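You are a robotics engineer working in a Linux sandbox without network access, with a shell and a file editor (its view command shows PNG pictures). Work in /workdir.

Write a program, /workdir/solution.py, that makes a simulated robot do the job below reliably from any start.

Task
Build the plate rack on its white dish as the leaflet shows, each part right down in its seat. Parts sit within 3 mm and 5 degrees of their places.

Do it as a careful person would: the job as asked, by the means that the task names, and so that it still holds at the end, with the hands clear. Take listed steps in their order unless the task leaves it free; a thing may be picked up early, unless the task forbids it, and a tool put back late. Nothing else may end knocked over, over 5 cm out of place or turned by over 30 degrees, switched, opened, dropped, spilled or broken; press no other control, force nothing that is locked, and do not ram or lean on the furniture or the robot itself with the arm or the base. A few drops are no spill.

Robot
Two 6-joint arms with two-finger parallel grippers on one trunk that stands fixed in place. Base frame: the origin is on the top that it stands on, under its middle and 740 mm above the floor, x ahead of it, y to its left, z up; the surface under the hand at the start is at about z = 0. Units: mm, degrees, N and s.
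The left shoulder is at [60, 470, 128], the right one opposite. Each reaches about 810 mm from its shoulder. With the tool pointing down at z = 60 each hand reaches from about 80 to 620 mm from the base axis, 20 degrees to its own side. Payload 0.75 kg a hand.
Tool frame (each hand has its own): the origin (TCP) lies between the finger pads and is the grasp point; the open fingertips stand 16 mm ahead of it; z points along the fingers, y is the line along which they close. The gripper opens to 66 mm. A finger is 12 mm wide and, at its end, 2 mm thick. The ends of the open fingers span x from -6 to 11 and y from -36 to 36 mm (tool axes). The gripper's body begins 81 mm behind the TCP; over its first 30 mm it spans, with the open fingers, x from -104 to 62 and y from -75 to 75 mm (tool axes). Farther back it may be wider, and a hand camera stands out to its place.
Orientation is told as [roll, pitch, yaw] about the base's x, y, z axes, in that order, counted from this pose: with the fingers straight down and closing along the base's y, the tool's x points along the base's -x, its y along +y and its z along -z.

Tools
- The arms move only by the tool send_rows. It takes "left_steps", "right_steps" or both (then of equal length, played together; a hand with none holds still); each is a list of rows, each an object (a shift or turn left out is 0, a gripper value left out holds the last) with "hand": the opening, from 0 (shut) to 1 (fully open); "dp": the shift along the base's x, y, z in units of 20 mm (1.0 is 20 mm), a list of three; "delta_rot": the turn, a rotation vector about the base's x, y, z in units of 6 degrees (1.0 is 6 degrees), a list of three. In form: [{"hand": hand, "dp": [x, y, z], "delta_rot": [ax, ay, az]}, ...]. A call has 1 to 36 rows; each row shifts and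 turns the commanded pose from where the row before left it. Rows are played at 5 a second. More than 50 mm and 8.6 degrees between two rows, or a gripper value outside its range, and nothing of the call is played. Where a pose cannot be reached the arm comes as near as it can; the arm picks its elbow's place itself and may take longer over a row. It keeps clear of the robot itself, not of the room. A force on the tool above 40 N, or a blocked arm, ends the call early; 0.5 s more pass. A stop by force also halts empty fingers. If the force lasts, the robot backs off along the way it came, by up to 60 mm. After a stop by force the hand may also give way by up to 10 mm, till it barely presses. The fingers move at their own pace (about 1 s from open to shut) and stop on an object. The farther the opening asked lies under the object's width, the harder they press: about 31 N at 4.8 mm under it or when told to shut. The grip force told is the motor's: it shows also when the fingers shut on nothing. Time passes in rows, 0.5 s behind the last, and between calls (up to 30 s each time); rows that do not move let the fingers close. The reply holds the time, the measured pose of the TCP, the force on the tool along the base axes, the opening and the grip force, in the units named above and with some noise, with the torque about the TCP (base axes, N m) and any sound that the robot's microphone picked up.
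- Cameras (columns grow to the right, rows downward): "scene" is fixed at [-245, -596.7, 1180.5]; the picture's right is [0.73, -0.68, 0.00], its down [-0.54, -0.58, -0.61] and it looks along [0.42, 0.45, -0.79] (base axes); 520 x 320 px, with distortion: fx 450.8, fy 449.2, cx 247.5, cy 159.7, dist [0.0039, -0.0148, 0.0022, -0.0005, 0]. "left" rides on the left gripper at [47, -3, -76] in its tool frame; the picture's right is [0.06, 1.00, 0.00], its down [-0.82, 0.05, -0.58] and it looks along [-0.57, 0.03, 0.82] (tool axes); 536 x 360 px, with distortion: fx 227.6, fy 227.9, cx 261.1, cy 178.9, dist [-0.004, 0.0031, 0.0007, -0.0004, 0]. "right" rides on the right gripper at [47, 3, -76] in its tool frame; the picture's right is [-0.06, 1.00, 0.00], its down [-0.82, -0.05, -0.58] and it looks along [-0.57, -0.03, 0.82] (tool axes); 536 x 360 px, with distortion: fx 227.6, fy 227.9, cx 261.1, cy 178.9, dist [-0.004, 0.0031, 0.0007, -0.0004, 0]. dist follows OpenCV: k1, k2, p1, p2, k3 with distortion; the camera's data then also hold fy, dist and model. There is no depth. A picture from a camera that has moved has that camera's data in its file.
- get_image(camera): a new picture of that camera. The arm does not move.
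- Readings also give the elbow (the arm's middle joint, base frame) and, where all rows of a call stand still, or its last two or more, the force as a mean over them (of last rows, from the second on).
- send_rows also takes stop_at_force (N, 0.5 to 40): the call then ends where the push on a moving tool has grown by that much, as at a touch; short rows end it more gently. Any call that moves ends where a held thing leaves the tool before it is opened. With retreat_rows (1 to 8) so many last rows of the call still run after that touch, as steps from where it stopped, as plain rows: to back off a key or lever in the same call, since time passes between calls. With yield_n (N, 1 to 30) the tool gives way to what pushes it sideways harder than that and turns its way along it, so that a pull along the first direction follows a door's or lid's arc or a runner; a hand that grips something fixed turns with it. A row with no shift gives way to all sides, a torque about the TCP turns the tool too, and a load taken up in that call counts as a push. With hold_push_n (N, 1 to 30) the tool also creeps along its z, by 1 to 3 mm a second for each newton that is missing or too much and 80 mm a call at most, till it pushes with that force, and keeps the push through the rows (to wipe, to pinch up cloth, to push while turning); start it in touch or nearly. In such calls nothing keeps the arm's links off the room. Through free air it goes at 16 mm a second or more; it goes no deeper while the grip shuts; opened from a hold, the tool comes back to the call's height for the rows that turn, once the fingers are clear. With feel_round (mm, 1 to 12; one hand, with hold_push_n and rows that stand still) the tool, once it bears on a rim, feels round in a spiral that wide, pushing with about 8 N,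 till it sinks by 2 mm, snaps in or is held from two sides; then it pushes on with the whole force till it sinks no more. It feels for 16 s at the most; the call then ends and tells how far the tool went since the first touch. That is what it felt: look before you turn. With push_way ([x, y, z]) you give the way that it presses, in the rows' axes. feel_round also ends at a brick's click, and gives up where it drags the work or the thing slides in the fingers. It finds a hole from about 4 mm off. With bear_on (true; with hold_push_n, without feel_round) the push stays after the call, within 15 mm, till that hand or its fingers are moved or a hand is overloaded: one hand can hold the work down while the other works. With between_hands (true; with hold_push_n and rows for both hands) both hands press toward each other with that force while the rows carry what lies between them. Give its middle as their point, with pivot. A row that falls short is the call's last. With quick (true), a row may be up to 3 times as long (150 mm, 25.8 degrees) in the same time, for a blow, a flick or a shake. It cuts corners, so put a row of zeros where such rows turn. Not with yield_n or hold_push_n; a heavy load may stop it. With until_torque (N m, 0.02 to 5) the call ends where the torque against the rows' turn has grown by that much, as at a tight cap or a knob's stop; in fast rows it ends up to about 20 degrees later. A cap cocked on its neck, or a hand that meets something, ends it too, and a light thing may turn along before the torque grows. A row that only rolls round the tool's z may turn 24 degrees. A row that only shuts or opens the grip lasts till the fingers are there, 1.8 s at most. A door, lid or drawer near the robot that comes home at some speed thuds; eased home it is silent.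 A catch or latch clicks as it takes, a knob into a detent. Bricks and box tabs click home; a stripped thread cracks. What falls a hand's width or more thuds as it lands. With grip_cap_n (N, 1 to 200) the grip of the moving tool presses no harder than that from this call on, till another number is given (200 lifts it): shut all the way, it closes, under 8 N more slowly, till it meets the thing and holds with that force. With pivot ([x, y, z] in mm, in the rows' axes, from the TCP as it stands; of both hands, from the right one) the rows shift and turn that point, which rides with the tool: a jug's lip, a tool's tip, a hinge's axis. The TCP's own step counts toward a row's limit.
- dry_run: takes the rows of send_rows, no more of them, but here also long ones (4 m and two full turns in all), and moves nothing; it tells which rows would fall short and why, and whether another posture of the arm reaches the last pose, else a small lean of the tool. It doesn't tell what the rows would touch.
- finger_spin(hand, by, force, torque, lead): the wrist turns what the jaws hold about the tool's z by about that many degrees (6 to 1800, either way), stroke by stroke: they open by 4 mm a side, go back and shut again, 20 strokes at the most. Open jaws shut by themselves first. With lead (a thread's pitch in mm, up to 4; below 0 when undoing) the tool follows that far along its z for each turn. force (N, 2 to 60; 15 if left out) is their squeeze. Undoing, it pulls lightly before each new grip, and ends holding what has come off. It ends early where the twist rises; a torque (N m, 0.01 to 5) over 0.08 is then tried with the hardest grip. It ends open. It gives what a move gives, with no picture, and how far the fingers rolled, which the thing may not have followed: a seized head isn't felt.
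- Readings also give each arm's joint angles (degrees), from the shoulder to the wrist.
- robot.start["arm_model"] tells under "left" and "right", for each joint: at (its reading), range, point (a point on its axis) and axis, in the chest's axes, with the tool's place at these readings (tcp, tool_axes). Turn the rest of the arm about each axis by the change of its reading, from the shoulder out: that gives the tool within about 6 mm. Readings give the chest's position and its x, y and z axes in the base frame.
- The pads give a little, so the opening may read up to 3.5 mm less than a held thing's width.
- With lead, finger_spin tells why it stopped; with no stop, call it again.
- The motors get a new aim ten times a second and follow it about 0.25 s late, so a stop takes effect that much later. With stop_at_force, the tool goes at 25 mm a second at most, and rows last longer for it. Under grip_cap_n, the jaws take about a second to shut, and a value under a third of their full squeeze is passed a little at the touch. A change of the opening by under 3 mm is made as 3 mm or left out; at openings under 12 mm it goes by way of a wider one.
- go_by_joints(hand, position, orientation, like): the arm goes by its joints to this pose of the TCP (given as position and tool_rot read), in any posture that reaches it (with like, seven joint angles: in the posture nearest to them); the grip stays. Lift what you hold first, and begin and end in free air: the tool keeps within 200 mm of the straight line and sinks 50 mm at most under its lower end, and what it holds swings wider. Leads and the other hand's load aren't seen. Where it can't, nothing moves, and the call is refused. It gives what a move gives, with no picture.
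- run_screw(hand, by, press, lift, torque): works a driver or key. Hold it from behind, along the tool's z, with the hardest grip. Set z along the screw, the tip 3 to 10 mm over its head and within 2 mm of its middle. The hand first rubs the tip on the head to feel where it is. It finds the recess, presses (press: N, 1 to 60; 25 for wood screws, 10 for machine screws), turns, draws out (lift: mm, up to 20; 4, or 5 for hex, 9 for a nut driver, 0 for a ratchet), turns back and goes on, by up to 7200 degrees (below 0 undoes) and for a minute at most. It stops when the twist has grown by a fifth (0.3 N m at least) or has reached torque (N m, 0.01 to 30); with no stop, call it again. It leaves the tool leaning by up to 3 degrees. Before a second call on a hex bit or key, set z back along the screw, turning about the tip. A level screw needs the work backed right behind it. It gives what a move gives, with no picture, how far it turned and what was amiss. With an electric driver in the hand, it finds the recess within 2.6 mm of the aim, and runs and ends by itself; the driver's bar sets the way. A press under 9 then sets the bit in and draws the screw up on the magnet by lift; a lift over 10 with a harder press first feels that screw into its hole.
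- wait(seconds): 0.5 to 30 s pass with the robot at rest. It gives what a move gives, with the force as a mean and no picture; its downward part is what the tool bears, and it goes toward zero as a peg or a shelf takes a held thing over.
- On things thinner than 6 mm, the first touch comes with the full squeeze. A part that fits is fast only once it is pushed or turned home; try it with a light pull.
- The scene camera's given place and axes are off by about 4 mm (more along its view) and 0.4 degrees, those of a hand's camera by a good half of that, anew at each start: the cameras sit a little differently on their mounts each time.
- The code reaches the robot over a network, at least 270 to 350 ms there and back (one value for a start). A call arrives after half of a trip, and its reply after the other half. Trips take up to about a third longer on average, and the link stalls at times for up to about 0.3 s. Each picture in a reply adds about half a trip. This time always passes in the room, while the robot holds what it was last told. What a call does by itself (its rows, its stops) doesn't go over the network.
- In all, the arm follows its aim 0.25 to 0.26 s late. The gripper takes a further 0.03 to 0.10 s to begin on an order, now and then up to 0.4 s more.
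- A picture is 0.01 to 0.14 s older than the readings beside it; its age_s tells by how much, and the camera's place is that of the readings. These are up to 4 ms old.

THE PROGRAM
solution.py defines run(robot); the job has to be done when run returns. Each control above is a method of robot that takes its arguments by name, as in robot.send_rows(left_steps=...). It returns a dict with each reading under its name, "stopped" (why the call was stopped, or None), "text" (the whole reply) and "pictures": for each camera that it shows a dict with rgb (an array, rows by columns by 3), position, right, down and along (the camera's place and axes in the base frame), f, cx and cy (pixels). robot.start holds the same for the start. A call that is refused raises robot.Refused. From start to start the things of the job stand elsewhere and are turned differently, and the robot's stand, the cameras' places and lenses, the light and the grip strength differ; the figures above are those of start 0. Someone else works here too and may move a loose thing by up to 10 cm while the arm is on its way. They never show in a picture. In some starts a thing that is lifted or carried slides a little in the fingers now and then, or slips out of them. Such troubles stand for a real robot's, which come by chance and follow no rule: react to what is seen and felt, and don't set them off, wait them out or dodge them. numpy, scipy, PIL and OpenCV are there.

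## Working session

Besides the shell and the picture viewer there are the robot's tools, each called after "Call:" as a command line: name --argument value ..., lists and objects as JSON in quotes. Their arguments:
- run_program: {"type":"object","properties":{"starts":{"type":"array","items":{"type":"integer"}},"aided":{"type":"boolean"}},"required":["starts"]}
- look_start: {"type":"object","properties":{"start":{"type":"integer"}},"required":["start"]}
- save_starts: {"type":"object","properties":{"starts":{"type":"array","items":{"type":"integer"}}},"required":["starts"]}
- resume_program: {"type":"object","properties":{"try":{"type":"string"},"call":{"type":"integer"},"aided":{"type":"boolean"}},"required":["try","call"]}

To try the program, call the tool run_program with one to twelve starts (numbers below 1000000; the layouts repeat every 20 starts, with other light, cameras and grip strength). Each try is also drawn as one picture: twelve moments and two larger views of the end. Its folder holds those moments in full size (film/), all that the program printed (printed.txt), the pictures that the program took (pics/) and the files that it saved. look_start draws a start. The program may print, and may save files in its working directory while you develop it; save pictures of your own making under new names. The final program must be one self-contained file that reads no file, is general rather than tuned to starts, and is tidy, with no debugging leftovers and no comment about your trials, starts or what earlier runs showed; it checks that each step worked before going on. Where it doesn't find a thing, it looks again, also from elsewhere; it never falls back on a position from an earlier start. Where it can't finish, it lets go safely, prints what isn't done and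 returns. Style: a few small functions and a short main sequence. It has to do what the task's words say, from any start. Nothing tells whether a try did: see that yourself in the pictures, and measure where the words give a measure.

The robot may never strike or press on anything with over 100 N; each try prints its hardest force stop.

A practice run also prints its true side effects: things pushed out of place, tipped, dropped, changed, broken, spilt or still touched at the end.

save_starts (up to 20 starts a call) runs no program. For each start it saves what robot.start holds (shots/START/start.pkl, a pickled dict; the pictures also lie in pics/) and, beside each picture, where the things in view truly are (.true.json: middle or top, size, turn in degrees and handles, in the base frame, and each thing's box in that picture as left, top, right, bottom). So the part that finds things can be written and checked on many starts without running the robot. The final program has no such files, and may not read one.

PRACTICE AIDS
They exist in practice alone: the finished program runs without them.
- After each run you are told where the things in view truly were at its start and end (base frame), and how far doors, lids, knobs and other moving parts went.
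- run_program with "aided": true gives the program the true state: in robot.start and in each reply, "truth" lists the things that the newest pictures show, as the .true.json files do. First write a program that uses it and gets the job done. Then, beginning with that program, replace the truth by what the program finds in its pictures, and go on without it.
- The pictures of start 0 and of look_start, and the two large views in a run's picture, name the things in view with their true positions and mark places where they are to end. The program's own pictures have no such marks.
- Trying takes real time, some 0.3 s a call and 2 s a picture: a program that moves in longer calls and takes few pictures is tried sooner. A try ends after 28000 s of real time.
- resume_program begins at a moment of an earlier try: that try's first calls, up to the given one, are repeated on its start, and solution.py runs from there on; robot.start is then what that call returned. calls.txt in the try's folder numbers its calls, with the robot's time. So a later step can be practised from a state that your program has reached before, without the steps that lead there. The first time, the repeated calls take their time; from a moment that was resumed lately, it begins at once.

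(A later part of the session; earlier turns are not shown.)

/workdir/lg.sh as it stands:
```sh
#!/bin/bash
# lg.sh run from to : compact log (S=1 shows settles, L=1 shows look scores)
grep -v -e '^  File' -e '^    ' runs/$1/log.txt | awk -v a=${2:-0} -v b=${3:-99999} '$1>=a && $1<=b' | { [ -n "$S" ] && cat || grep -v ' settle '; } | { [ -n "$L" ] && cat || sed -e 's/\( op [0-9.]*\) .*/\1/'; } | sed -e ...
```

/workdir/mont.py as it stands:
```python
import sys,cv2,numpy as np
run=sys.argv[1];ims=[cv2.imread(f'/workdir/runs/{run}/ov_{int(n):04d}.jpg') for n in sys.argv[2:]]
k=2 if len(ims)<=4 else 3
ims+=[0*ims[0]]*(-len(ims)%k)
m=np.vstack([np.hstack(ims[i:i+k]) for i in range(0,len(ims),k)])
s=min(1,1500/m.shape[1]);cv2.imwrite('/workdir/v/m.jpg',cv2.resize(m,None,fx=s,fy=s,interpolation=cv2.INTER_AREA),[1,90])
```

```bash
cd /workdir && ./lg.sh 017_start3 596 640 | head -70; python mont.py 017_start3 601
```

```text
596 1273 look r [309.2 -115.2 190.7 179.2 -2.6 -88.9] op 2.8  divider held [0.4 -0 76.8 179.4 2.7 -179.2] dish: [-0.2 -132.8 97.9 0 -0 90 ] true [306 -131 157] yaw -89.0 tilt 2 err [-0.7 -1.8 6.9]
598 1277 look r [309.3 -116 172.9 179.3 -2.5 -88.9] op 2.8  divider held [-0.9 -0.2 73.2 179.2 3.6 -179.4] dish: [0.3 -132 83.6 -0.2 -1 90.2] true [306 -131 138] yaw -89.0 tilt 2 err [-0.4 -1.9 11.6]
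598 1277 entered [1.2 74.2] 81.5
601 1288 look r [309.5 -115.6 110.5 180 -2.4 -89.2] op 2.8  divider held [-1 -0.2 73.2 179.2 3.6 -179.4] dish: [1.4 -131.6 21.2 -0.8 -1.1 89.9] true [307 -130 76] yaw -90.0 tilt 2 err [-0.8 -2.6 11.2]
601 1288 TROUBLE in insert the divider is not seen where it should be
601 1288 SETBACK the divider is not seen where it should be
601 1288 > free_hand
602 1290 > insert
602 1290 travel room 29 height 210 2
604 1296 look r [306.8 -349.8 126.2 172.3 -3.8 -88.7] op 2.8  divider held [0.4 0.3 69.8 179.3 3 -179.8] dish: [-12.1 -368.8 41.4 6.9 1 90.4] true [299 -364 92] yaw -89.0 tilt 8 err [0.4 -3.9 15.1]
608 1303 look r [307.5 -349.9 116 172.9 -3.3 -89.2] op 2.8  divider held [0.3 -0 70 179.1 2.9 -180 ] dish: [-10.5 -368.1 30.9 6.1 0.6 90.1] true [300 -363 82] yaw -90.0 tilt 6 err [0.3 -4.6 14.6]
611 1307 look r [307.5 -350.1 109.7 172.6 -3.3 -89.2] op 2.9  divider held [-1.6 -0.6 67.3 178.7 2.5 179.3] dish: [-10.1 -366.2 27.1 6.1 0.8 90.9] true [300 -363 76] yaw -90.0 tilt 6 err [0.7 -2.5 16.8]
615 1315 look r [308.6 -351.1 99.4 173 -2.5 -90.1] op 2.8  divider held [-2.4 -0.4 66.4 178.7 5 179.4] dish: [-8.6 -365.4 17.5 5.7 -2.4 89.6] true [301 -364 66] yaw -90.0 tilt 7 err [0.9 -3.5 17.2]
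615 1315 entered [2.9 18.8] 20.61037748412815
616 1315 look r [308.5 -351.2 99.4 173 -2.6 -90.1] op 2.8  divider held [-3.5 -0.2 65 178.8 6.2 179.5] dish: [-8.7 -364.4 19.1 5.8 -3.6 89.4] true [301 -364 66] yaw -90.0 tilt 7 err [0.9 -3.6 18.7]
616 1315 after lower [3.5 20.9]
618 1318 look r [307.1 -351.3 109.3 172.7 -2.7 -89.8] op 2.9  divider held [-1.8 -0.5 66.5 178.6 4 179.2] dish: [-10.3 -366.5 27.5 5.9 -1.3 90.2] true [300 -364 75] yaw -90.0 tilt 6 err [0.3 -3.6 18.2]
620 1321 look r [307.5 -349.7 112.8 172.2 -3.9 -90 ] op 2.9  divider held [-1.8 -0.7 67 178.5 3.4 179 ] dish: [-10.2 -366.1 30.5 6.2 0.4 90.3] true [300 -363 79] yaw -90.0 tilt 6 err [0.7 -2.7 17.2]
623 1325 look r [307 -350.3 108 172.3 -3.5 -90.2] op 2.9  divider held [-1.9 -0.9 67.3 178.3 3.1 178.9] dish: [-10.5 -366.3 25.5 6 0.3 90.1] true [300 -364 74] yaw -91.0 tilt 6 err [0.2 -2 17.2]
625 1329 look r [308.8 -351.6 98.9 172.7 -2.9 -90.2] op 2.9  divider held [-2.8 -0.7 66.8 178.4 5.3 179.1] dish: [-8.4 -365.9 16.7 5.7 -2.4 89.7] true [301 -364 66] yaw -90.0 tilt 7 err [1 -4 16.4]
625 1329 entered [2.7 18 ] 20.61037748412815
626 1329 look r [308.7 -351.7 99 172.7 -2.9 -90.2] op 2.9  divider held [-3.5 -0 62.7 178.7 6.7 179.3] dish: [-8.7 -365.1 20.9 6 -3.7 89.4] true [301 -364 65] yaw -90.0 tilt 7 err [1 -4.4 21.5]
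626 1329 after lower [3 22.8]
628 1333 look r [307 -352.1 105.3 172.4 -2.9 -90.2] op 2.9  divider held [-2 -1 66.1 178.1 2.8 178.4] dish: [-10.2 -367.3 23.9 5.7 -0 90.7] true [300 -365 72] yaw -91.0 tilt 6 err [0.3 -2.2 17.6]
631 1337 look r [307.3 -351.5 114.2 171.8 -3.2 -91.2] op 3.0  divider held [-2.6 -1.5 66.3 177.7 3 178.3] dish: [-10.2 -366.2 32.5 5.9 0.1 89.8] true [300 -364 81] yaw -92.0 tilt 5 err [0.5 -2.2 17.3]
633 1340 look r [307.5 -351.1 105.5 171.5 -3.6 -90.8] op 3.0  divider held [-2.8 -1.6 66.3 177.5 2.9 178.3] dish: [-10.2 -366 23.9 6.1 0.5 90.2] true [300 -364 72] yaw -91.0 tilt 6 err [0.6 -1.5 17.6]
635 1344 look r [309.3 -351.6 98.7 172 -2.9 -90.7] op 2.9  divider held [-3.2 -1.3 65.6 177.7 4.4 178.3] dish: [-8.1 -365.4 17.7 5.8 -1.6 90.1] true [301 -364 65] yaw -90.0 tilt 7 err [1.5 -2.8 18.5]
635 1344 entered [3.2 18.7] 20.61037748412815
636 1344 look r [309.2 -351.6 98.7 172 -2.9 -90.7] op 2.9  divider held [-5.2 -0.9 64.6 178 7.1 178.4] dish: [-8.3 -363.4 18.7 6 -4.3 89.6] true [301 -364 65] yaw -90.0 tilt 7 err [1.4 -3.1 19.2]
636 1344 after lower [4.4 20.7]
638 1347 look r [307.6 -352 107.6 171.3 -3.1 -90.9] op 3.1  divider held [-2 -2.1 66.8 177.1 2.7 178 ] dish: [-9.9 -367.2 25.5 5.8 0.3 90.4] true [300 -364 74] yaw -91.0 tilt 6 err [0.6 -3 17.3]
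```

View /workdir/v/m.jpg

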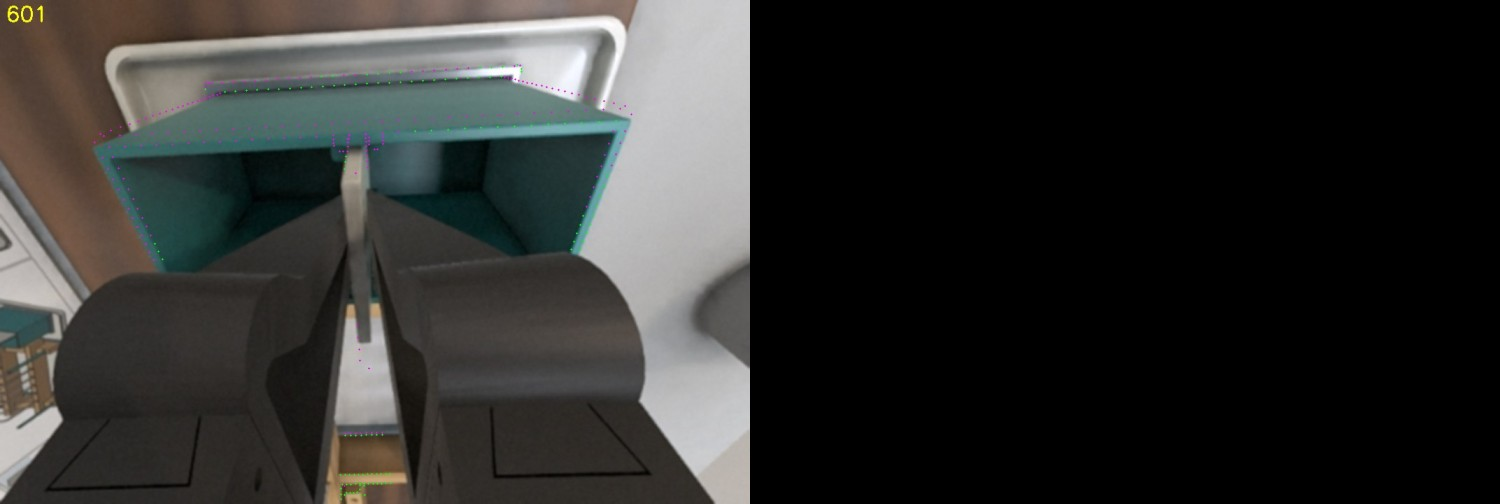

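```bash
cd /workdir && L=1 W=330 ./lg.sh 017_start3 574 598; python mont.py 017_start3 586 588 593 598
```

```text
575 1230 look r [307.7 -353.5 99.4 174.2 -0.1 -89.8] op 20.3 div:59/0.44  divider [299 -353 15.2 6.4 0.2 90.3] dish: [-10.9 -366.9 -0.6 6.3 0.2 90 ] true [301 -366 66] yaw -90.0 tilt 6 err [-0.9 -0.8 -0.9]
575 1230 > grasp
576 1232 > lift
578 1236 look r [307.7 -353.8 147.8 174.3 0.1 -89.3] op 2.8 peg:97/0.52 cup:52/0.43 div:42/0.33  divider held [-0.3 0 83.9 180 -0.5 179.8] dish: [-10.7 -367.3 48.5 5.7 0.4 90.6] true [300 -366 114] yaw -90.0 tilt 6 err [-0.2 -0.9 0.3]
578 1236 > insert
578 1236 travel room 21 height 188 2
580 1241 look r [309.2 -122.1 212.7 179.8 -0.1 -90.3] op 2.8 dis:80/0.24 cup:220/0.51 div:36/0.61 bar:58/0.60  divider held [0.2 -0.1 77.2 179.4 2.4 -179.2] dish: [0.2 -136.2 119.4 -0.4 -2.3 88.6] true [307 -135 178] yaw -91.0 tilt 0 err [-1.8 -3.2 7.4]
582 1244 look r [310.3 -116.1 195 179.3 -2.5 -88.9] op 2.8 dis:83/0.23 cup:245/0.42 div:35/0.64 bar:49/0.56  divider held [0.3 -0.1 77.4 179.4 2.6 -179.1] dish: [0.9 -133.5 101.7 -0 -0 89.9] true [308 -131 161] yaw -89.0 tilt 2 err [-1.6 -2.5 6.7]
584 1247 look r [309.6 -115.7 188.1 179.3 -2.4 -88.9] op 2.8 dis:85/0.24 cup:248/0.41 div:34/0.64 bar:47/0.57  divider held [0.3 -0.1 77.2 179.3 2.6 -179.1] dish: [0.2 -133 94.9 -0.1 -0.1 89.9] true [307 -130 154] yaw -89.0 tilt 2 err [-1.4 -3.1 6.9]
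586 1250 look r [309.6 -115.7 174.3 179.4 -2.3 -89 ] op 2.8 dis:66/0.27 cup:243/0.37 div:33/0.52  divider held [0.4 -0.1 77.2 179.3 2.6 -179.1] dish: [0.4 -132.9 81.1 -0.2 -0.3 89.8] true [307 -130 140] yaw -89.0 tilt 2 err [-1.3 -3.1 7.1]
586 1250 entered [0.3 71.5] 81.5
589 1261 look r [309.5 -115.6 110.4 179.6 -2 -89.3] op 2.8 dis:78/0.29 cup?:187/0.08 div:20/0.20  divider held [-1.4 0.1 77 179.7 1.5 179.9] dish: [0.4 -130.7 17.3 0 0.5 90.6] true [307 -130 76] yaw -90.0 tilt 2 err [-1.1 -0.2 7.3]
589 1261 after lower [2.8 7.8]
591 1266 look r [310.2 -115.7 191 179.2 -2.5 -88.8] op 2.8 dis:85/0.19 cup:246/0.39 div:36/0.57 bar:46/0.57  divider held [0.2 0 77 179.4 2.4 -179.4] dish: [0.6 -133 98 0.2 0.1 90.3] true [307 -131 157] yaw -89.0 tilt 2 err [-0.7 -1.9 7 ]
593 1268 look r [309.6 -116.2 195 179.2 -2.5 -89.1] op 2.8 dis?:83/0.18 cup:245/0.41 div:34/0.61 bar:50/0.55  divider held [0.3 -0 77.2 179.4 2.6 -179.3] dish: [0.1 -133.6 101.8 0.1 -0.1 89.8] true [307 -131 161] yaw -89.0 tilt 2 err [-1.3 -2.6 6.8]
596 1273 look r [309.2 -115.2 190.7 179.2 -2.6 -88.9] op 2.8 dis?:85/0.12 cup:245/0.37 div:34/0.62 bar:47/0.50  divider held [0.4 -0 76.8 179.4 2.7 -179.2] dish: [-0.2 -132.8 97.9 0 -0 90 ] true [306 -131 157] yaw -89.0 tilt 2 err [-0.7 -1.8 6.9]
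598 1277 look r [309.3 -116 172.9 179.3 -2.5 -88.9] op 2.8 dis:63/0.19 cup:211/0.42 div:35/0.64  divider held [-0.9 -0.2 73.2 179.2 3.6 -179.4] dish: [0.3 -132 83.6 -0.2 -1 90.2] true [306 -131 138] yaw -89.0 tilt 2 err [-0.4 -1.9 11.6]
598 1277 entered [1.2 74.2] 81.5[ WARN:0@0.022] global loadsave.cpp:275 findDecoder imread_('/workdir/runs/017_start3/ov_0588.jpg'): can't open/read file: check file path/integrity
Traceback (most recent call last):
  File "/workdir/mont.py", line 5, in <module>
    m=np.vstack([np.hstack(ims[i:i+k]) for i in range(0,len(ims),k)])
                 ~~~~~~~~~^^^^^^^^^^^^
ValueError: all the input arrays must have same number of dimensions, but the array at index 0 has 3 dimension(s) and the array at index 1 has 1 dimension(s)
```

View /workdir/v/m.jpg

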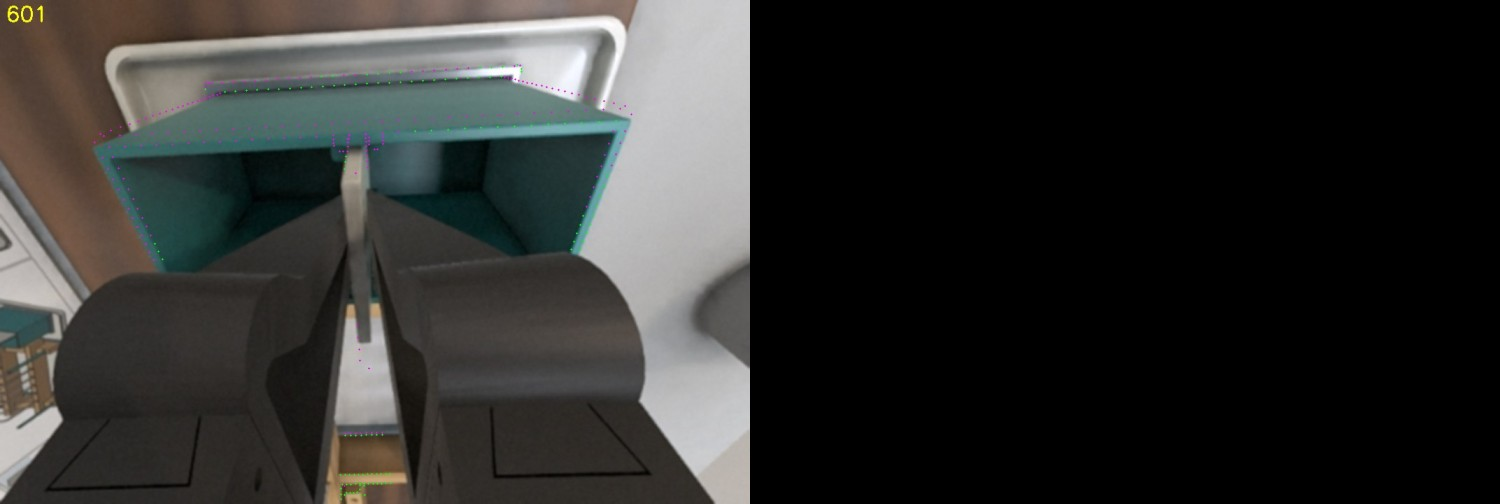

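```bash
cd /workdir && cat mont.py; cat raw.py; python mont.py 017_start3 575 578 580 586
```

```text
import sys,cv2,numpy as np
run=sys.argv[1];ims=[cv2.imread(f'/workdir/runs/{run}/ov_{int(n):04d}.jpg') for n in sys.argv[2:]]
k=2 if len(ims)<=4 else 3
ims+=[0*ims[0]]*(-len(ims)%k)
m=np.vstack([np.hstack(ims[i:i+k]) for i in range(0,len(ims),k)])
s=min(1,1500/m.shape[1]);cv2.imwrite('/workdir/v/m.jpg',cv2.resize(m,None,fx=s,fy=s,interpolation=cv2.INTER_AREA),[1,90])
import pickle,glob,cv2,numpy as np
def pics(run,first=1):
    L=pickle.load(open(f'/workdir/runs/{run}/rec.pkl','rb'))
    idx=[i for i,(n,kw,o) in enumerate(L,first) if n=='get_image']
    fs=sorted(glob.glob(f'/workdir/runs/{run}/pics/*.png'),key=lambda f:int(f.split('/')[-1].split('_')[0]))
    return dict(zip(idx,fs[-len(idx):])),dict(enumerate(L,first))
```

View /workdir/v/m.jpg

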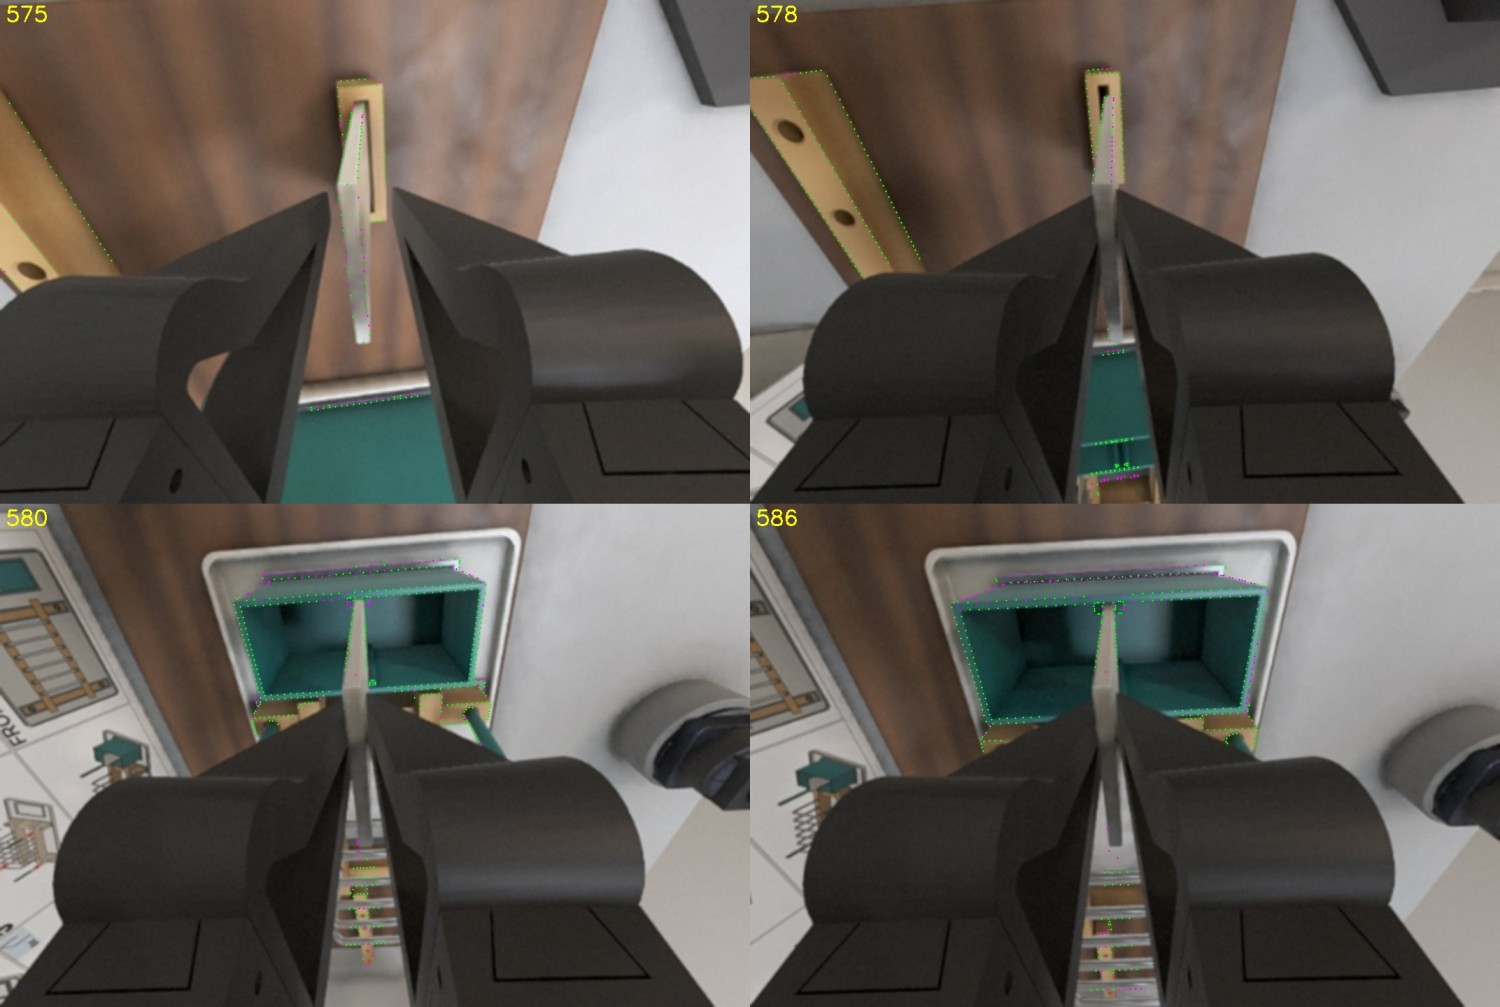

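```bash
cd /workdir && ./lg.sh 017_start10 389 465 | cut -c1-200 | head -70; ./lg.sh 017_start3 660 700 | head -50
```

```text
389 869 look r [219.7 136.1 150.5 -179.9 -46.4 45.4] op 8.5  peg held [-56 0.3 65.1 -133.3 -0.1 -90.1] dish: [-80.3 141.5 48.5 0.3 0.1 135.4] true [228 143 116] yaw 46.0 tilt 1 err [-2.7 -1.2 3.5]
389 869 entered [2.3 22.4] 20
390 869 look r [219.8 136.1 150.5 -179.9 -46.4 45.4] op 8.5  peg held [-56.2 0.5 64.5 -133 -0.2 -90.2] dish: [-80.6 140.9 48.7 0.6 0.3 135.4] true [228 143 115] yaw 46.0 tilt 1 err [-2.9 -1.5 4.7]
390 869 after lower [2.1 22.6]
392 873 look r [219.1 137.6 158 -179.7 -46 45.4] op 8.5  peg held [-56.3 0.7 64.2 -132.8 -0.3 -90.3] dish: [-81.9 141.8 56.4 1.1 0.2 135.6] true [227 144 123] yaw 46.0 tilt 2 err [-2.9 -1.3 4.4]
394 876 look r [221.6 134.4 158.4 -179.7 -47.2 44.3] op 8.5  peg held [-56.3 0.7 64.1 -132.8 -0.3 -90.3] dish: [-78.4 139.7 57 -0 0.2 134.6] true [230 141 124] yaw 45.0 tilt 0 err [-3 -1.1 4 ]
398 883 look r [220.5 135.3 153.3 -179.5 -47.4 44.6] op 8.5  peg held [-56.3 0.6 64 -132.8 -0.3 -90.2] dish: [-79.5 141 52 -0.2 0.1 135 ] true [229 142 119] yaw 45.0 tilt 0 err [-3.2 -1.1 4 ]
401 888 look r [223.3 137 151.2 -179.5 -49.2 45 ] op 8.5  peg held [-58.3 0.5 61.5 -130.5 -0.2 -90.2] dish: [-77.2 142.4 50.3 0.3 0 135.4] true [232 144 117] yaw 46.0 tilt 1 err [-3.5 -1.4 4.3]
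401 888 entered [4 24.2] 20
402 888 look r [223.5 137 151.2 -179.4 -49.2 45 ] op 8.5  peg held [-58.6 0.5 61.1 -130.2 -0.2 -90.2] dish: [-77.5 142.2 50.4 0.6 -0.1 135.4] true [232 144 117] yaw 46.0 tilt 1 err [-3.6 -1.5 4.4]
402 888 after lower [3.8 24.3]
404 892 look r [224.2 136 156.2 -179.7 -48.8 44.9] op 8.5  peg held [-58.5 0.3 60.9 -130.2 -0.1 -90.1] dish: [-77.2 140.6 55.5 0.9 -0.1 135.1] true [232 143 122] yaw 45.0 tilt 2 err [-3 -1.8 4.5]
406 895 look r [221.6 136 156.5 179.7 -49.6 45.4] op 8.5  peg held [-58.5 0.2 60.8 -130.2 -0 -90 ] dish: [-78.8 141 56.1 0.2 0.3 135.2] true [230 143 122] yaw 45.0 tilt 1 err [-3.3 -1.7 5 ]
409 900 look r [221 136.8 151.1 179.7 -50 45.1] op 8.5  peg held [-58.4 0.2 60.8 -130.2 -0 -90 ] dish: [-78.9 142.3 50.7 -0.2 0.3 134.9] true [229 144 117] yaw 45.0 tilt 0 err [-2.8 -1.7 4.7]
412 906 look r [222.1 137.9 150.6 179.9 -51.7 45.4] op 8.5  peg held [-59.8 0.2 59 -128.7 -0.1 -90 ] dish: [-77.8 143.7 50.6 -0.4 0.2 135.4] true [231 145 117] yaw 46.0 tilt 1 err [-3.7 -1.4 4.6]
412 906 entered [4.5 24.5] 20
413 906 look r [222 137.9 150.7 179.9 -51.7 45.5] op 8.5  peg held [-59.9 0.3 58.7 -128.5 -0.1 -90.1] dish: [-78 143.4 50.7 -0.2 0.2 135.4] true [231 145 117] yaw 46.0 tilt 1 err [-3.8 -1.5 4.7]
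413 906 after lower [4.2 24.7]
415 910 look r [221 138.1 155 180 -51.3 45.5] op 8.5  peg held [-60 0.3 58.7 -128.4 -0.1 -90.1] dish: [-79.5 143.3 55 0.2 0.2 135.5] true [229 145 121] yaw 46.0 tilt 1 err [-3 -1.4 5 ]
418 915 look r [220.8 134.6 159.6 -179.8 -51.8 45.1] op 8.5  peg held [-60 0.3 58.7 -128.4 -0.1 -90 ] dish: [-79.5 140.5 59.7 -0.2 -0 135.2] true [229 142 126] yaw 46.0 tilt 0 err [-3.1 -1.7 4.7]
423 923 look r [222.1 133.3 151.9 -179.5 -51.9 44.5] op 8.5  peg held [-60 0.2 58.7 -128.4 -0 -90 ] dish: [-78.2 139.5 51.9 -0.3 -0.2 134.9] true [231 141 118] yaw 45.0 tilt 0 err [-3.8 -1.9 4.9]
427 931 look r [222 136.1 148.3 -180 -53.1 45.2] op 8.5  peg held [-60.9 0 57.3 -126.8 0 -89.9] dish: [-78.1 142.2 48.7 0 -0.1 135.3] true [230 143 115] yaw 48.0 tilt 3 err [-2.6 -0.8 4.7]
427 931 entered [3.1 22.6] 20
428 931 look r [222.1 136 148 -179.9 -53.1 45.1] op 8.5  peg held [-63.2 0.1 54.5 -124.7 0 -90 ] dish: [-80.6 139.5 48.2 2.2 -0.1 135.3] true [229 143 115] yaw 48.0 tilt 3 err [-2.6 -2 4.2]
428 931 after lower [1.5 22.2]
430 936 look r [222.5 136.5 155.1 -179.6 -52.8 44.8] op 8.5  peg held [-63.3 -0 54.5 -124.7 0.1 -89.9] dish: [-80.8 140 55.2 2.5 -0.3 135.2] true [230 143 122] yaw 49.0 tilt 3 err [-3.4 -1.6 4.2]
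433 940 look r [222.2 134.2 157.2 179.4 -55.3 45.5] op 8.5  peg held [-63.2 0 54.3 -124.8 0 -89.9] dish: [-78 139.6 57.8 -0.1 0.3 135 ] true [231 142 124] yaw 49.0 tilt 1 err [-3.8 -2.3 4.8]
436 946 look r [221.9 134.8 149.8 179.8 -55.3 45.2] op 8.5  peg held [-63.1 0 54.2 -124.8 0 -89.9] dish: [-78.7 140.4 50.5 -0.1 0 135.1] true [230 142 117] yaw 49.0 tilt 1 err [-3.3 -1.6 4.5]
439 952 look r [224.8 136.3 149.2 180 -56.8 45.1] op 8.5  peg held [-64.3 0.2 52.2 -123.2 -0 -90 ] dish: [-75.9 141.7 50.3 -0 0.1 135.1] true [233 144 117] yaw 51.0 tilt 1 err [-3.5 -2.2 4.3]
439 952 entered [4.2 24.3] 20
440 952 look r [224.9 136.5 149.2 179.9 -56.8 45.1] op 8.5  peg held [-64.5 0.5 51.5 -122.9 -0.2 -90.2] dish: [-76.2 141.2 50.5 0.2 0.3 135.1] true [233 144 117] yaw 51.0 tilt 1 err [-3.7 -2.4 4.5]
440 952 after lower [3.9 24.6]
442 956 look r [226.1 137 155.6 179.6 -57 45.1] op 8.5  peg held [-64.6 0.7 51.3 -122.8 -0.2 -90.3] dish: [-74.7 141.5 57.1 0.2 0.6 134.9] true [234 144 123] yaw 51.0 tilt 1 err [-3.5 -2 5.1]
447 964 look r [221.2 135.1 155.8 -179.3 -57.3 44.4] op 8.5  peg held [-64.5 0.6 51.4 -122.9 -0.2 -90.3] dish: [-79.9 140.6 57.2 -0.2 -0 135.1] true [229 143 124] yaw 51.0 tilt 1 err [-3.6 -2.6 4.2]
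449 967 look r [220.5 134.9 148.8 -179.1 -57.3 44.3] op 8.5  peg held [-64.5 0.6 51.5 -122.9 -0.2 -90.3] dish: [-80.6 140.7 50.2 -0.3 -0.1 135.2] true [228 143 117] yaw 51.0 tilt 1 err [-3.2 -2.6 4.2]
452 973 look r [222.3 135.7 146.4 -179.6 -58.3 45.1] op 8.9  peg held [-66.5 0.6 48.2 -120.2 -0.2 -90.3] dish: [-80.3 139.5 48.1 1.4 0.2 135.5] true [229 143 115] yaw 55.0 tilt 3 err [-3 -2.4 4.1]
452 973 entered [1.1 22.2] 20
453 973 look r [222.3 135.7 146.4 -179.6 -58.3 45.1] op 8.9  peg held [-66.8 0.6 47.7 -119.8 -0.2 -90.3] dish: [-80.8 139.1 48 1.8 0.1 135.5] true [229 143 115] yaw 56.0 tilt 3 err [-3.2 -2.6 4 ]
453 973 after lower [1.4 22.1]
455 978 look r [222.4 136.1 152.2 180 -57.9 45.4] op 8.5  peg held [-66.8 0.4 47.9 -119.8 -0.1 -90.1] dish: [-81.1 139 53.6 2.2 0.2 135.5] true [229 143 120] yaw 56.0 tilt 3 err [-3.3 -2.3 4.6]
455 978 TROUBLE in insert the peg does not go into its seat
455 978 SETBACK the peg does not go into its seat
455 978 > free_hand
456 980 > insert
456 980 travel room 25 height 291 3
459 992 look r [452.8 -283.2 150.6 -177.9 -60.8 -92 ] op 8.5  peg held [-66.7 0.4 48.4 -120.1 -0.1 -90.1] dish: [147.2 -292.9 52.4 -0.9 -1 -0.1] true [452 -292 122] yaw -79.0 tilt 1 err [-0.2 -0 1.4]
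459 992 TROUBLE in insert the peg is held so that the hand has no room at its seat
460 992 !! stopped in row 9 (right hand): the force on the tool changed by as much as was asked; the commanded pose now lies on the row's line, as far along as the tool got []
460 995 send {'stop_at_force': 12} [] [-1.3, -1.4, -0.5]
460 995 > let_go
463 1002 > find
463 1002 travel room 18 height 390 3
465 1013 look r [469.4 -335.7 225.6 -179.8 -19.7 179.7] op 65.5
465 1013 travel room 30 height 220 2
660 1394 look r [467.9 -315.7 218.2 179.7 -20.1 -179.9] op 65.6
660 1394 travel room 30 height 218 2
662 1401 look r [467.8 -386.8 220.2 -180 -9.6 -90.2] op 65.6
662 1401 travel room 30 height 190 2
664 1410 look r [459.5 -177.7 175.9 179.8 -0.1 -90.1] op 65.6
664 1410 travel room 30 height 190 2
666 1417 look r [292.1 -87.7 220.9 179.8 -19.7 -179.6] op 65.6
666 1417 travel room 30 height 221 2
667 1423 travel room 30 height 220 2
669 1427 look l [302.7 118.3 219.7 -180 -19.8 -179.9] op 65.5
669 1427 travel room 25 height 190 2
671 1434 look l [449.4 154.8 175.4 -179.6 -0.2 89.9] op 65.5
671 1434 guess divider 0.27 3 [550.1 12.3 16.3 89.6 6.5 -179.9]
671 1434 guess divider 0.22 -9 [550.8 77.5 16.1 83.5 -9.2 -4.3]
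671 1434 guess divider 0.21 -1 [545.9 35.6 16.6 91.7 -2.9 2.3]
671 1434 guess divider 0.19 -1 [544.6 48.3 19 94.6 -3.3 4 ]
671 1434 guess divider 0.15 -16 [551.4 -160.4 24.4 92.5 2.2 -179.9]
671 1434 guess divider 0.13 -6 [542.5 34.3 19 93.6 -2.1 4.7]
671 1434 guess divider 0.24 -3 [563.7 113.9 0 86.4 -5 -3.3]
671 1434 guess divider 0.19 0 [562 -63.6 0.3 90.4 4.8 -179.2]
671 1434 guess divider 0.15 -7 [558.7 -183.5 8.2 94.3 2.3 179.6]
671 1434 guess divider 0.13 0 [561.3 -64.9 1.3 88.1 5.3 -177.2]
671 1434 travel room 29 height 190 2
673 1447 look l [273.9 307.1 242.7 179.5 -17.8 -180 ] op 65.5
673 1447 travel room 30 height 220 2
675 1452 look l [456.3 302.9 217 179.8 -19.9 179.8] op 65.5
675 1452 travel room 30 height 217 2
677 1458 look l [451.7 381.2 219.3 -179.4 -10.1 90.1] op 65.5
677 1458 travel room 30 height 219 2
679 1462 look l [277.2 403.9 231.1 179.6 -14.7 90.1] op 65.5
679 1462 TROUBLE in find the divider is not found
679 1462 > find
679 1462 travel room 30 height 231 2
680 1472 travel room 30 height 240 2
682 1475 look r [294.8 -320.8 238.3 179.8 -18 -179.9] op 65.6
682 1475 travel room 30 height 230 2
684 1481 look r [283.8 -418.9 229.7 -179.9 -14.8 -89.8] op 65.6
684 1481 travel room 30 height 220 2
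686 1485 look r [461.8 -411.4 220.4 179.8 -9.9 -89.9] op 65.6
686 1485 travel room 30 height 220 2
688 1491 look r [487.3 -306.7 219.8 -179.7 -20.2 179.9] op 65.6
688 1491 travel room 30 height 190 2
690 1503 look r [465 -147.8 176.6 179.8 0.2 -90.4] op 65.6
690 1503 travel room 30 height 190 2
692 1510 look r [288.3 -87 220 -180 -20 -179.5] op 65.6
692 1510 travel room 30 height 220 2
693 1516 travel room 30 height 220 2
695 1520 look l [313.3 118.4 218.8 -179.7 -20.1 179.8] op 65.5
695 1520 travel room 30 height 190 2
697 1528 look l [487.6 172.5 173.9 -179.6 -0.1 90 ] op 65.5
```

```bash
cd /workdir && L=1 W=260 ./lg.sh 017_start14 26 136 | grep -v "travel room" | grep -v "guess \(dish\|hoop\|peg\|divider\|cup\|rail\)" | head -90;  ./lg.sh 017_start14 648 672
```

```text
26 64 > find
26 64 > find
26 64 > find
26 64 > find
26 64 > find
26 64 > find
26 64 > find
26 64 > find
26 64 guess bar 0.43 248 [440 314.1 17.2 0.1 0.2 -89.8]
26 64 guess bar 0.39 87 [444.9 21.7 16.9 5.5 -1.5 89.9]
26 64 guess bar 0.39 30 [444.9 79 11 -5.6 -2.7 -89.5]
26 64 guess bar 0.37 244 [437.6 314.8 18 -4 0.2 -89.8]
26 64 guess bar 0.37 96 [447.6 -26.3 3.7 -1.4 0.5 -89.7]
26 64 guess bar 0.35 0 [446.6 -72.3 13.7 -4.9 3.4 -90.2]
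26 64 guess bar 0.33 78 [448 26.4 4.5 1.4 0.7 90.1]
26 64 guess bar 0.33 39 [446.4 -17 17.6 5.3 2.6 90.4]
26 64 guess bar 0.31 247 [439.9 314 17.1 0 -0.3 -89.8]
26 64 guess bar 0.31 253 [440 314.2 17.2 -0.1 -0.5 90.2]
26 64 > find
26 64 > find
26 64 guess bar 0.09 -20 [536.3 384.1 17.2 -9 3.6 92.4]
26 64 guess bar 0.08 24 [448.5 78 19.2 -3 3.8 -90.4]
26 64 guess bar 0.07 -9 [496.2 -95.4 22.8 -0.3 -2 90.2]
26 64 guess bar 0.07 1 [453.5 -162.2 12.6 0.6 0.6 92.9]
26 64 > next_move
26 64 === move bar 0 left grip 0
26 64 > approach
29 106 look l [440.5 324 106.7 179.6 9.9 89.9] op 66.1 dis:271/0.33 hoo:79/0.48 rai:85/0.41 bar:124/0.49 bar:89/0.23  bar [442.4 312.2 16.5 -0.3 -0.6 89.9] dish: [133 312.9 0.6 -0.3 -0.6 89.9] true [437 312 36] yaw -90.0 tilt 0 err [1.3 0.7 0.6]
32 111 look l [437.5 317.7 86.3 179.6 9.4 89.9] op 33.9 dis:129/0.38 hoo:73/0.49 rai:84/0.40 bar:124/0.46 bar:83/0.17  bar [441.2 311 15.8 -0.1 -0.4 89.9] dish: [132.8 312.1 0 -0.1 -0.4 89.9] true [437 312 36] yaw -90.0 tilt 0 err [1.2 -0 0 ]
34 115 look l [438.6 311 44.2 179.6 9.3 90 ] op 33.9 dis:127/0.45 rai:64/0.45 bar:97/0.49 bar?:65/0.15  bar [441.2 310.7 15.3 -0 -0.2 90 ] dish: [132.8 311.9 -0.5 -0 -0.1 89.9] true [437 312 36] yaw -90.0 tilt 0 err [1.3 -0.2 -0.5]
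35 117 > grasp
36 119 > lift
38 123 look l [438.9 310.1 92.8 -179.4 10.1 90.2] op 17.7 hoo:94/0.54 bar:82/0.41  bar held [4.3 0.9 30.1 179.3 -9.5 179.6] dish: [131.1 310.3 46.7 -1.4 -0.6 -89.6] true [436 312 85] yaw -89.0 tilt 0 err [1.1 -1.5 -2.3]
38 123 > insert
41 134 look l [307.7 -62.9 82.4 178.4 9.3 179 ] op 17.7 dis:104/0.39 bar:89/0.37  bar held [5.4 1 33.9 179.5 -10.3 179.8] dish: [-0.6 -59.5 32.3 1.1 0.9 -0.6] true [305 -60 69] yaw -1.0 tilt 2 err [0.2 0.1 -0.7]
43 137 look l [308.6 -63.4 76 179.5 10.1 179.7] op 17.7 dis:92/0.37 bar:92/0.38  bar held [5.1 1 34.4 179.5 -10.2 179.8] dish: [1.1 -60.6 25.5 -0 0.1 -0.1] true [306 -61 63] yaw 0.0 tilt 1 err [0.6 0.4 -1.5]
45 140 look l [308 -63 71.2 179.6 10.1 179.8] op 17.7 dis:97/0.31 bar:92/0.35  bar held [5 1 34.6 179.6 -10.1 179.9] dish: [0.7 -60.2 20.5 -0 -0 -0 ] true [306 -61 58] yaw 0.0 tilt 1 err [0.2 0.8 -1.5]
50 150 look l [307.7 -63.2 55.6 179.5 10 180 ] op 17.7 dis:82/0.29 bar:94/0.39  bar held [4.8 1 34.8 179.6 -9.7 179.9] dish: [0.6 -60.4 4.8 0.1 -0.3 0.1] true [305 -61 42] yaw 0.0 tilt 0 err [1 0.6 -1.2]
50 150 after lower [1 -0.7]
50 150 > let_go
54 158 look l [297.3 -63.8 108.8 179.1 9.9 179.7] op 65.5 dis:194/0.36 rai:99/0.48 bar:122/0.43 rai:111/0.29 bar?:87/0.08  bar [308.5 -61.7 21.3 -0.1 0.1 0.1] dish: [0.3 -60.4 5.5 -0.1 0.1 -0.1] true [305 -60 42] yaw 0.0 tilt 0 err [0.8 -0.3 -0.5]
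54 158 check bar 0.8 -0.4 1
54 158 > next_move
54 158 === move bar 1 left grip 0
54 158 > approach
56 165 look l [446.5 77.1 114 -179.3 6.2 89.8] op 65.5 dis:110/0.30 cup:56/0.34 rai:209/0.50 bar:67/0.50 rai:126/0.52  bar [447.6 71.1 22.9 -1.1 3.8 -90.2] dish: [139.7 72.2 7.2 -1.1 3.8 -90.3] true [305 -60 42] yaw 0.0 tilt 0 err [140.6 130.9 1.1]
56 165 TROUBLE in approach the bar is not seen where it should be
56 165 SETBACK the bar is not seen where it should be
56 165 > find
58 170 look l [471.9 173 173.3 -179.8 -0.2 89.9] op 65.5 dis:255/0.36 rai:142/0.54 bar:79/0.47 rai:152/0.47
60 178 look l [303.9 95.7 219.1 179.9 -20.3 -180 ] op 65.5 dis:389/0.38 hoo:142/0.42 rai:139/0.49 bar:92/0.54 rai:121/0.42 hoo:41/0.32 hoo:56/0.42
63 188 look r [298.2 -104.4 219.4 -179.7 -20 179.7] op 66.1 dis:448/0.49 peg:41/0.44 cup:168/0.55 rai:144/0.55 bar:213/0.53 rai:129/0.52
65 195 look r [488.6 -170.6 173.9 179.6 -0.3 -89.9] op 66.1 dis:281/0.48 hoo:72/0.51 rai:126/0.58 rai:194/0.58
65 195 guess bar 0.15 -5 [450.9 -165.7 14.6 -0.7 -1.3 -88.1]
65 195 guess bar 0 -7 [446.1 69.7 20.5 4.3 3.5 -88.1]
65 195 guess bar 0 6 [445.9 71.8 21.3 -6.4 3.2 -90.5]
68 236 look l [463.9 316.5 217.7 -179.8 -20.2 -179.9] op 65.5 dis:78/0.53 hoo:154/0.53 rai:52/0.49
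70 242 look l [484.6 387.9 220.4 179.9 -9.9 90 ] op 65.5 dis?:133/0.17 hoo:147/0.52 rai:58/0.50 bar:55/0.50 rai:78/0.41 hoo:42/0.23 hoo:49/0.32
72 249 look l [263.6 336.9 240.1 179.5 -17.6 -179.8] op 65.5 dis:87/0.53 hoo:273/0.48 hoo:51/0.43 hoo:50/0.51 hoo:46/0.43
74 256 look l [278.9 405.7 228.3 179.8 -15.3 90.2] op 65.5 dis:125/0.29 hoo:302/0.42 rai:59/0.42 hoo:65/0.27 hoo:69/0.31 hoo:68/0.34 hoo:41/0.37 hoo:47/0.51
74 256 guess bar 0.11 -25 [535.6 382.6 16.7 -10.6 2.8 92.3]
74 256 guess bar 0.09 -46 [533.6 428.1 19.1 -8.4 2.6 92.7]
74 256 guess bar 0.06 -18 [533.3 381.7 16.6 9.7 -0.3 -86.8]
74 256 guess bar 0 -7 [446.6 71.7 22 4.3 -4.3 -92 ]
74 256 guess bar 0.34 174 [529.2 379.1 6 82.8 0.4 93 ]
74 256 guess bar 0.31 169 [527.8 378.1 10.8 90.6 -1.7 93.6]
74 256 guess bar 0.2 180 [528.1 377.8 9.2 89.2 1.2 92.6]
74 256 guess bar 0.2 175 [529.2 379.3 6.1 82.7 0.8 92.9]
74 256 guess bar 0.2 177 [526.6 377.9 13.5 89.6 2.9 91.9]
74 256 guess bar 0.19 175 [528.3 379 9.4 83.3 -0.2 93.2]
74 256 guess bar 0.18 180 [527.4 378.8 10.5 89.5 0.2 92.7]
74 256 guess bar 0.18 173 [521.6 379.3 16.1 88.6 2.5 90.4]
74 256 guess bar 0.17 167 [527.8 378 10.9 90.2 -1.9 93.7]
74 256 guess bar 0.15 -15 [525.9 436.3 6.1 82.2 0.2 93.2]
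74 256 > next_move
74 256 === move bar [473.7 272.5 110.7 122.9 90 0 ] left grip 12
74 256 > approach
76 290 look l [539.6 472.5 70.7 177.4 29.6 91.7] op 65.5 bar:145/0.48  bar [528.5 378.5 8.3 88.7 -0.1 93.1] dish: [221.5 377.6 -7.4 88.7 -0.1 92.9] true [545 378 9] yaw -87.0 tilt 90 err [1.9 0.6 0.1]
79 295 look l [541.7 466.7 51.3 178.3 29.9 92 ] op 55.7 bar:138/0.44  bar [529 378.2 8 89.1 -0.1 92.9] dish: [221.6 377.5 -7.6 89.1 -0.1 92.8] true [545 378 9] yaw -87.0 tilt 90 err [2.1 0.5 -0.3]
82 300 look l [541.7 448.3 20.7 179.4 30 93 ] op 55.7 bar:123/0.37  bar [528.9 378.6 8.5 89.6 0.1 93 ] dish: [221.6 377.9 -7.2 89.5 0.2 92.9] true [545 378 9] yaw -87.0 tilt 90 err [2.1 1 -0 ]
83 303 > grasp
84 305 > lift
86 308 look l [543.6 447.6 71.3 179.5 30 92.5] op 39.4 rai:42/0.40 bar:112/0.50  bar held [-52.4 -18.5 46 -89.7 30.1 -0.5] dish: [221.3 377.8 41.9 90 -0.1 93.1] true [545 378 58] yaw -87.0 tilt 90 err [1.8 0.8 -0.1]
86 308 > insert
89 321 look l [451.5 266.9 198.2 -179.6 -60.2 -34.6] op 39.4 dis:55/0.25 rai:115/0.57 bar:48/0.40 rai:80/0.41 bar:111/0.47  bar held [-52.6 -18.4 46.5 -89.8 30.1 -0.5] dish: [166.4 273.7 113.7 -56.6 -89.6 112.7] true [459 258 130] yaw -35.0 tilt 90 err [1.7 -0
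94 330 look l [451.7 266.2 188.9 -179.4 -59.9 -34 ] op 39.4 dis:42/0.28 rai:123/0.57 bar:41/0.40 rai:85/0.48 bar:111/0.49  bar held [-52.7 -18.3 46.5 -89.7 30.1 -0.5] dish: [166.2 273.7 104.3 -29 -89.9 85.9] true [459 257 121] yaw -15.0 tilt 90 err [1.8 -0.1 -
96 333 look l [452.6 266.6 183.9 -179.4 -59.9 -33.7] op 39.4 rai:131/0.56 rai:88/0.48 bar:111/0.48  bar held [-52.7 -18.4 46.6 -89.7 30.2 -0.5] dish: [167.2 274.2 99.4 -59.9 -89.9 117.1] true [460 258 117] yaw -5.0 tilt 90 err [1.9 -0.7 -1.6]
102 344 look l [452.4 267.2 178.3 -179.4 -60.3 -34 ] op 39.4 rai:137/0.54 rai:87/0.49 bar:111/0.47  bar held [-52.9 -18.4 46.1 -89.7 29.7 -0.4] dish: [167 274.7 93.9 -62.7 -89.9 119.6] true [460 258 111] yaw 4.0 tilt 90 err [1.6 -0.1 -1.1]
102 344 after lower [3.2 -1.2]
103 347 > let_go
648 1506 look r [269.4 -8 220.7 -179.8 -15.2 -179.9] op 65.8
648 1506 check hoop 0.6 0.2 3
648 1506 check hoop 0.7 0.2 3
648 1506 check hoop 0.2 -0.2 3
648 1506 check hoop 0.2 0.8 3
648 1506 check hoop 0.5 0.2 2
648 1506 check hoop 2.9 0.3 2
648 1506 check peg 0.5 0.2 1
648 1506 check peg 0.6 -0.3 2
648 1506 check peg 0.3 0.0 2
648 1506 check peg 0.3 0.2 3
648 1506 > next_move
648 1506 === move cup 14 right grip 0
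648 1506 > approach
648 1506 travel room 30 height 149 2
650 1513 look r [212.5 -324.3 149.2 -179.8 -0.2 -143.5] op 65.8  cup [212.3 -324.7 16.4 -0 0.1 36.7] dish: [-105.6 -334 0.2 -0.1 0 35.4] true [201 -333 59] yaw -55.0 tilt 0 err [-1.1 -0.9 -0.3]
653 1518 look r [211.2 -325 130.4 179.8 0.2 -143.6] op 65.8  cup [212.3 -324.8 16.4 -0 0.1 36.7] dish: [-105.6 -334.1 0.1 -0.1 0 35.4] true [201 -333 59] yaw -55.0 tilt 0 err [-1.1 -1 -0.4]
655 1522 look r [211.6 -324.7 79.9 180 -0.2 -143 ] op 65.8  cup [212.3 -324.8 16.4 0 -0 36.7] dish: [-105.6 -334 0.1 -0 -0 35.4] true [201 -333 59] yaw -55.0 tilt 0 err [-1.1 -1 -0.4]
655 1522 > grasp
656 1524 > lift
658 1528 look r [211 -325.6 127.3 -179.6 -0.1 -142.9] op 55.4  cup held [-1 0 63.2 -179.7 0.2 -179.8] dish: [-106 -334.6 47.8 -0.2 -0.1 35.6] true [200 -334 106] yaw -54.0 tilt 0 err [-0.6 -0.6 0.3]
658 1528 > insert
658 1528 travel room 26 height 156 2
659 1528 !! stopped in row 11 (right hand): the held thing left the tool []
659 1533 TROUBLE in insert the right arm was stopped: stopped in row 11 (right hand): the held thing left the tool
659 1533 SETBACK the right arm was stopped: stopped in row 11 (right hand): the held thing left the tool
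659 1533 > free_hand
660 1534 > let_go
662 1540 > find
662 1540 travel room 30 height 220 2
664 1543 look r [280 -107.9 222.1 -179.9 -19.6 179.8] op 66.1
664 1543 travel room 30 height 222 2
666 1547 look r [266.9 -317.2 241.9 179.8 -17.1 179.4] op 66.1
666 1547 travel room 30 height 190 2
668 1554 look r [488.2 -155.5 174.9 179.7 -1.1 -89.7] op 66.1
668 1554 travel room 30 height 190 2
670 1560 look r [469.8 -321.4 220.7 -179.9 -20 -179.8] op 66.1
670 1560 guess cup 0.28 174 [244.9 -277.8 16.4 0.3 -0 -147.2]
670 1560 guess cup 0.18 175 [244.7 -277.8 15.3 0 0 -146.9]
670 1560 guess cup 0.15 178 [245.3 -276.5 16.3 0.3 -0.8 32.8]
670 1560 guess cup 0.09 15 [193.9 -309.5 16.4 -0.3 -0.2 -147.3]
670 1560 guess cup 0.06 155 [245.3 -278.3 14.2 -0.1 -2.6 34.2]
670 1560 guess cup 0.05 174 [244.9 -277.5 15.6 0 0.2 -146.9]
670 1560 > next_move
670 1560 === move cup 14 right grip 0
670 1560 > approach
670 1560 travel room 30 height 149 2
672 1570 look r [245.2 -277.9 148.9 -179.8 0.1 -146.9] op 66.1  cup [244.5 -277.2 16.2 -0 -0 32.9] dish: [-71.2 -286.9 0 -0.1 -0.1 31.7] true [235 -286 59] yaw -58.0 tilt 0 err [-0.8 -0.9 -0.5]
```

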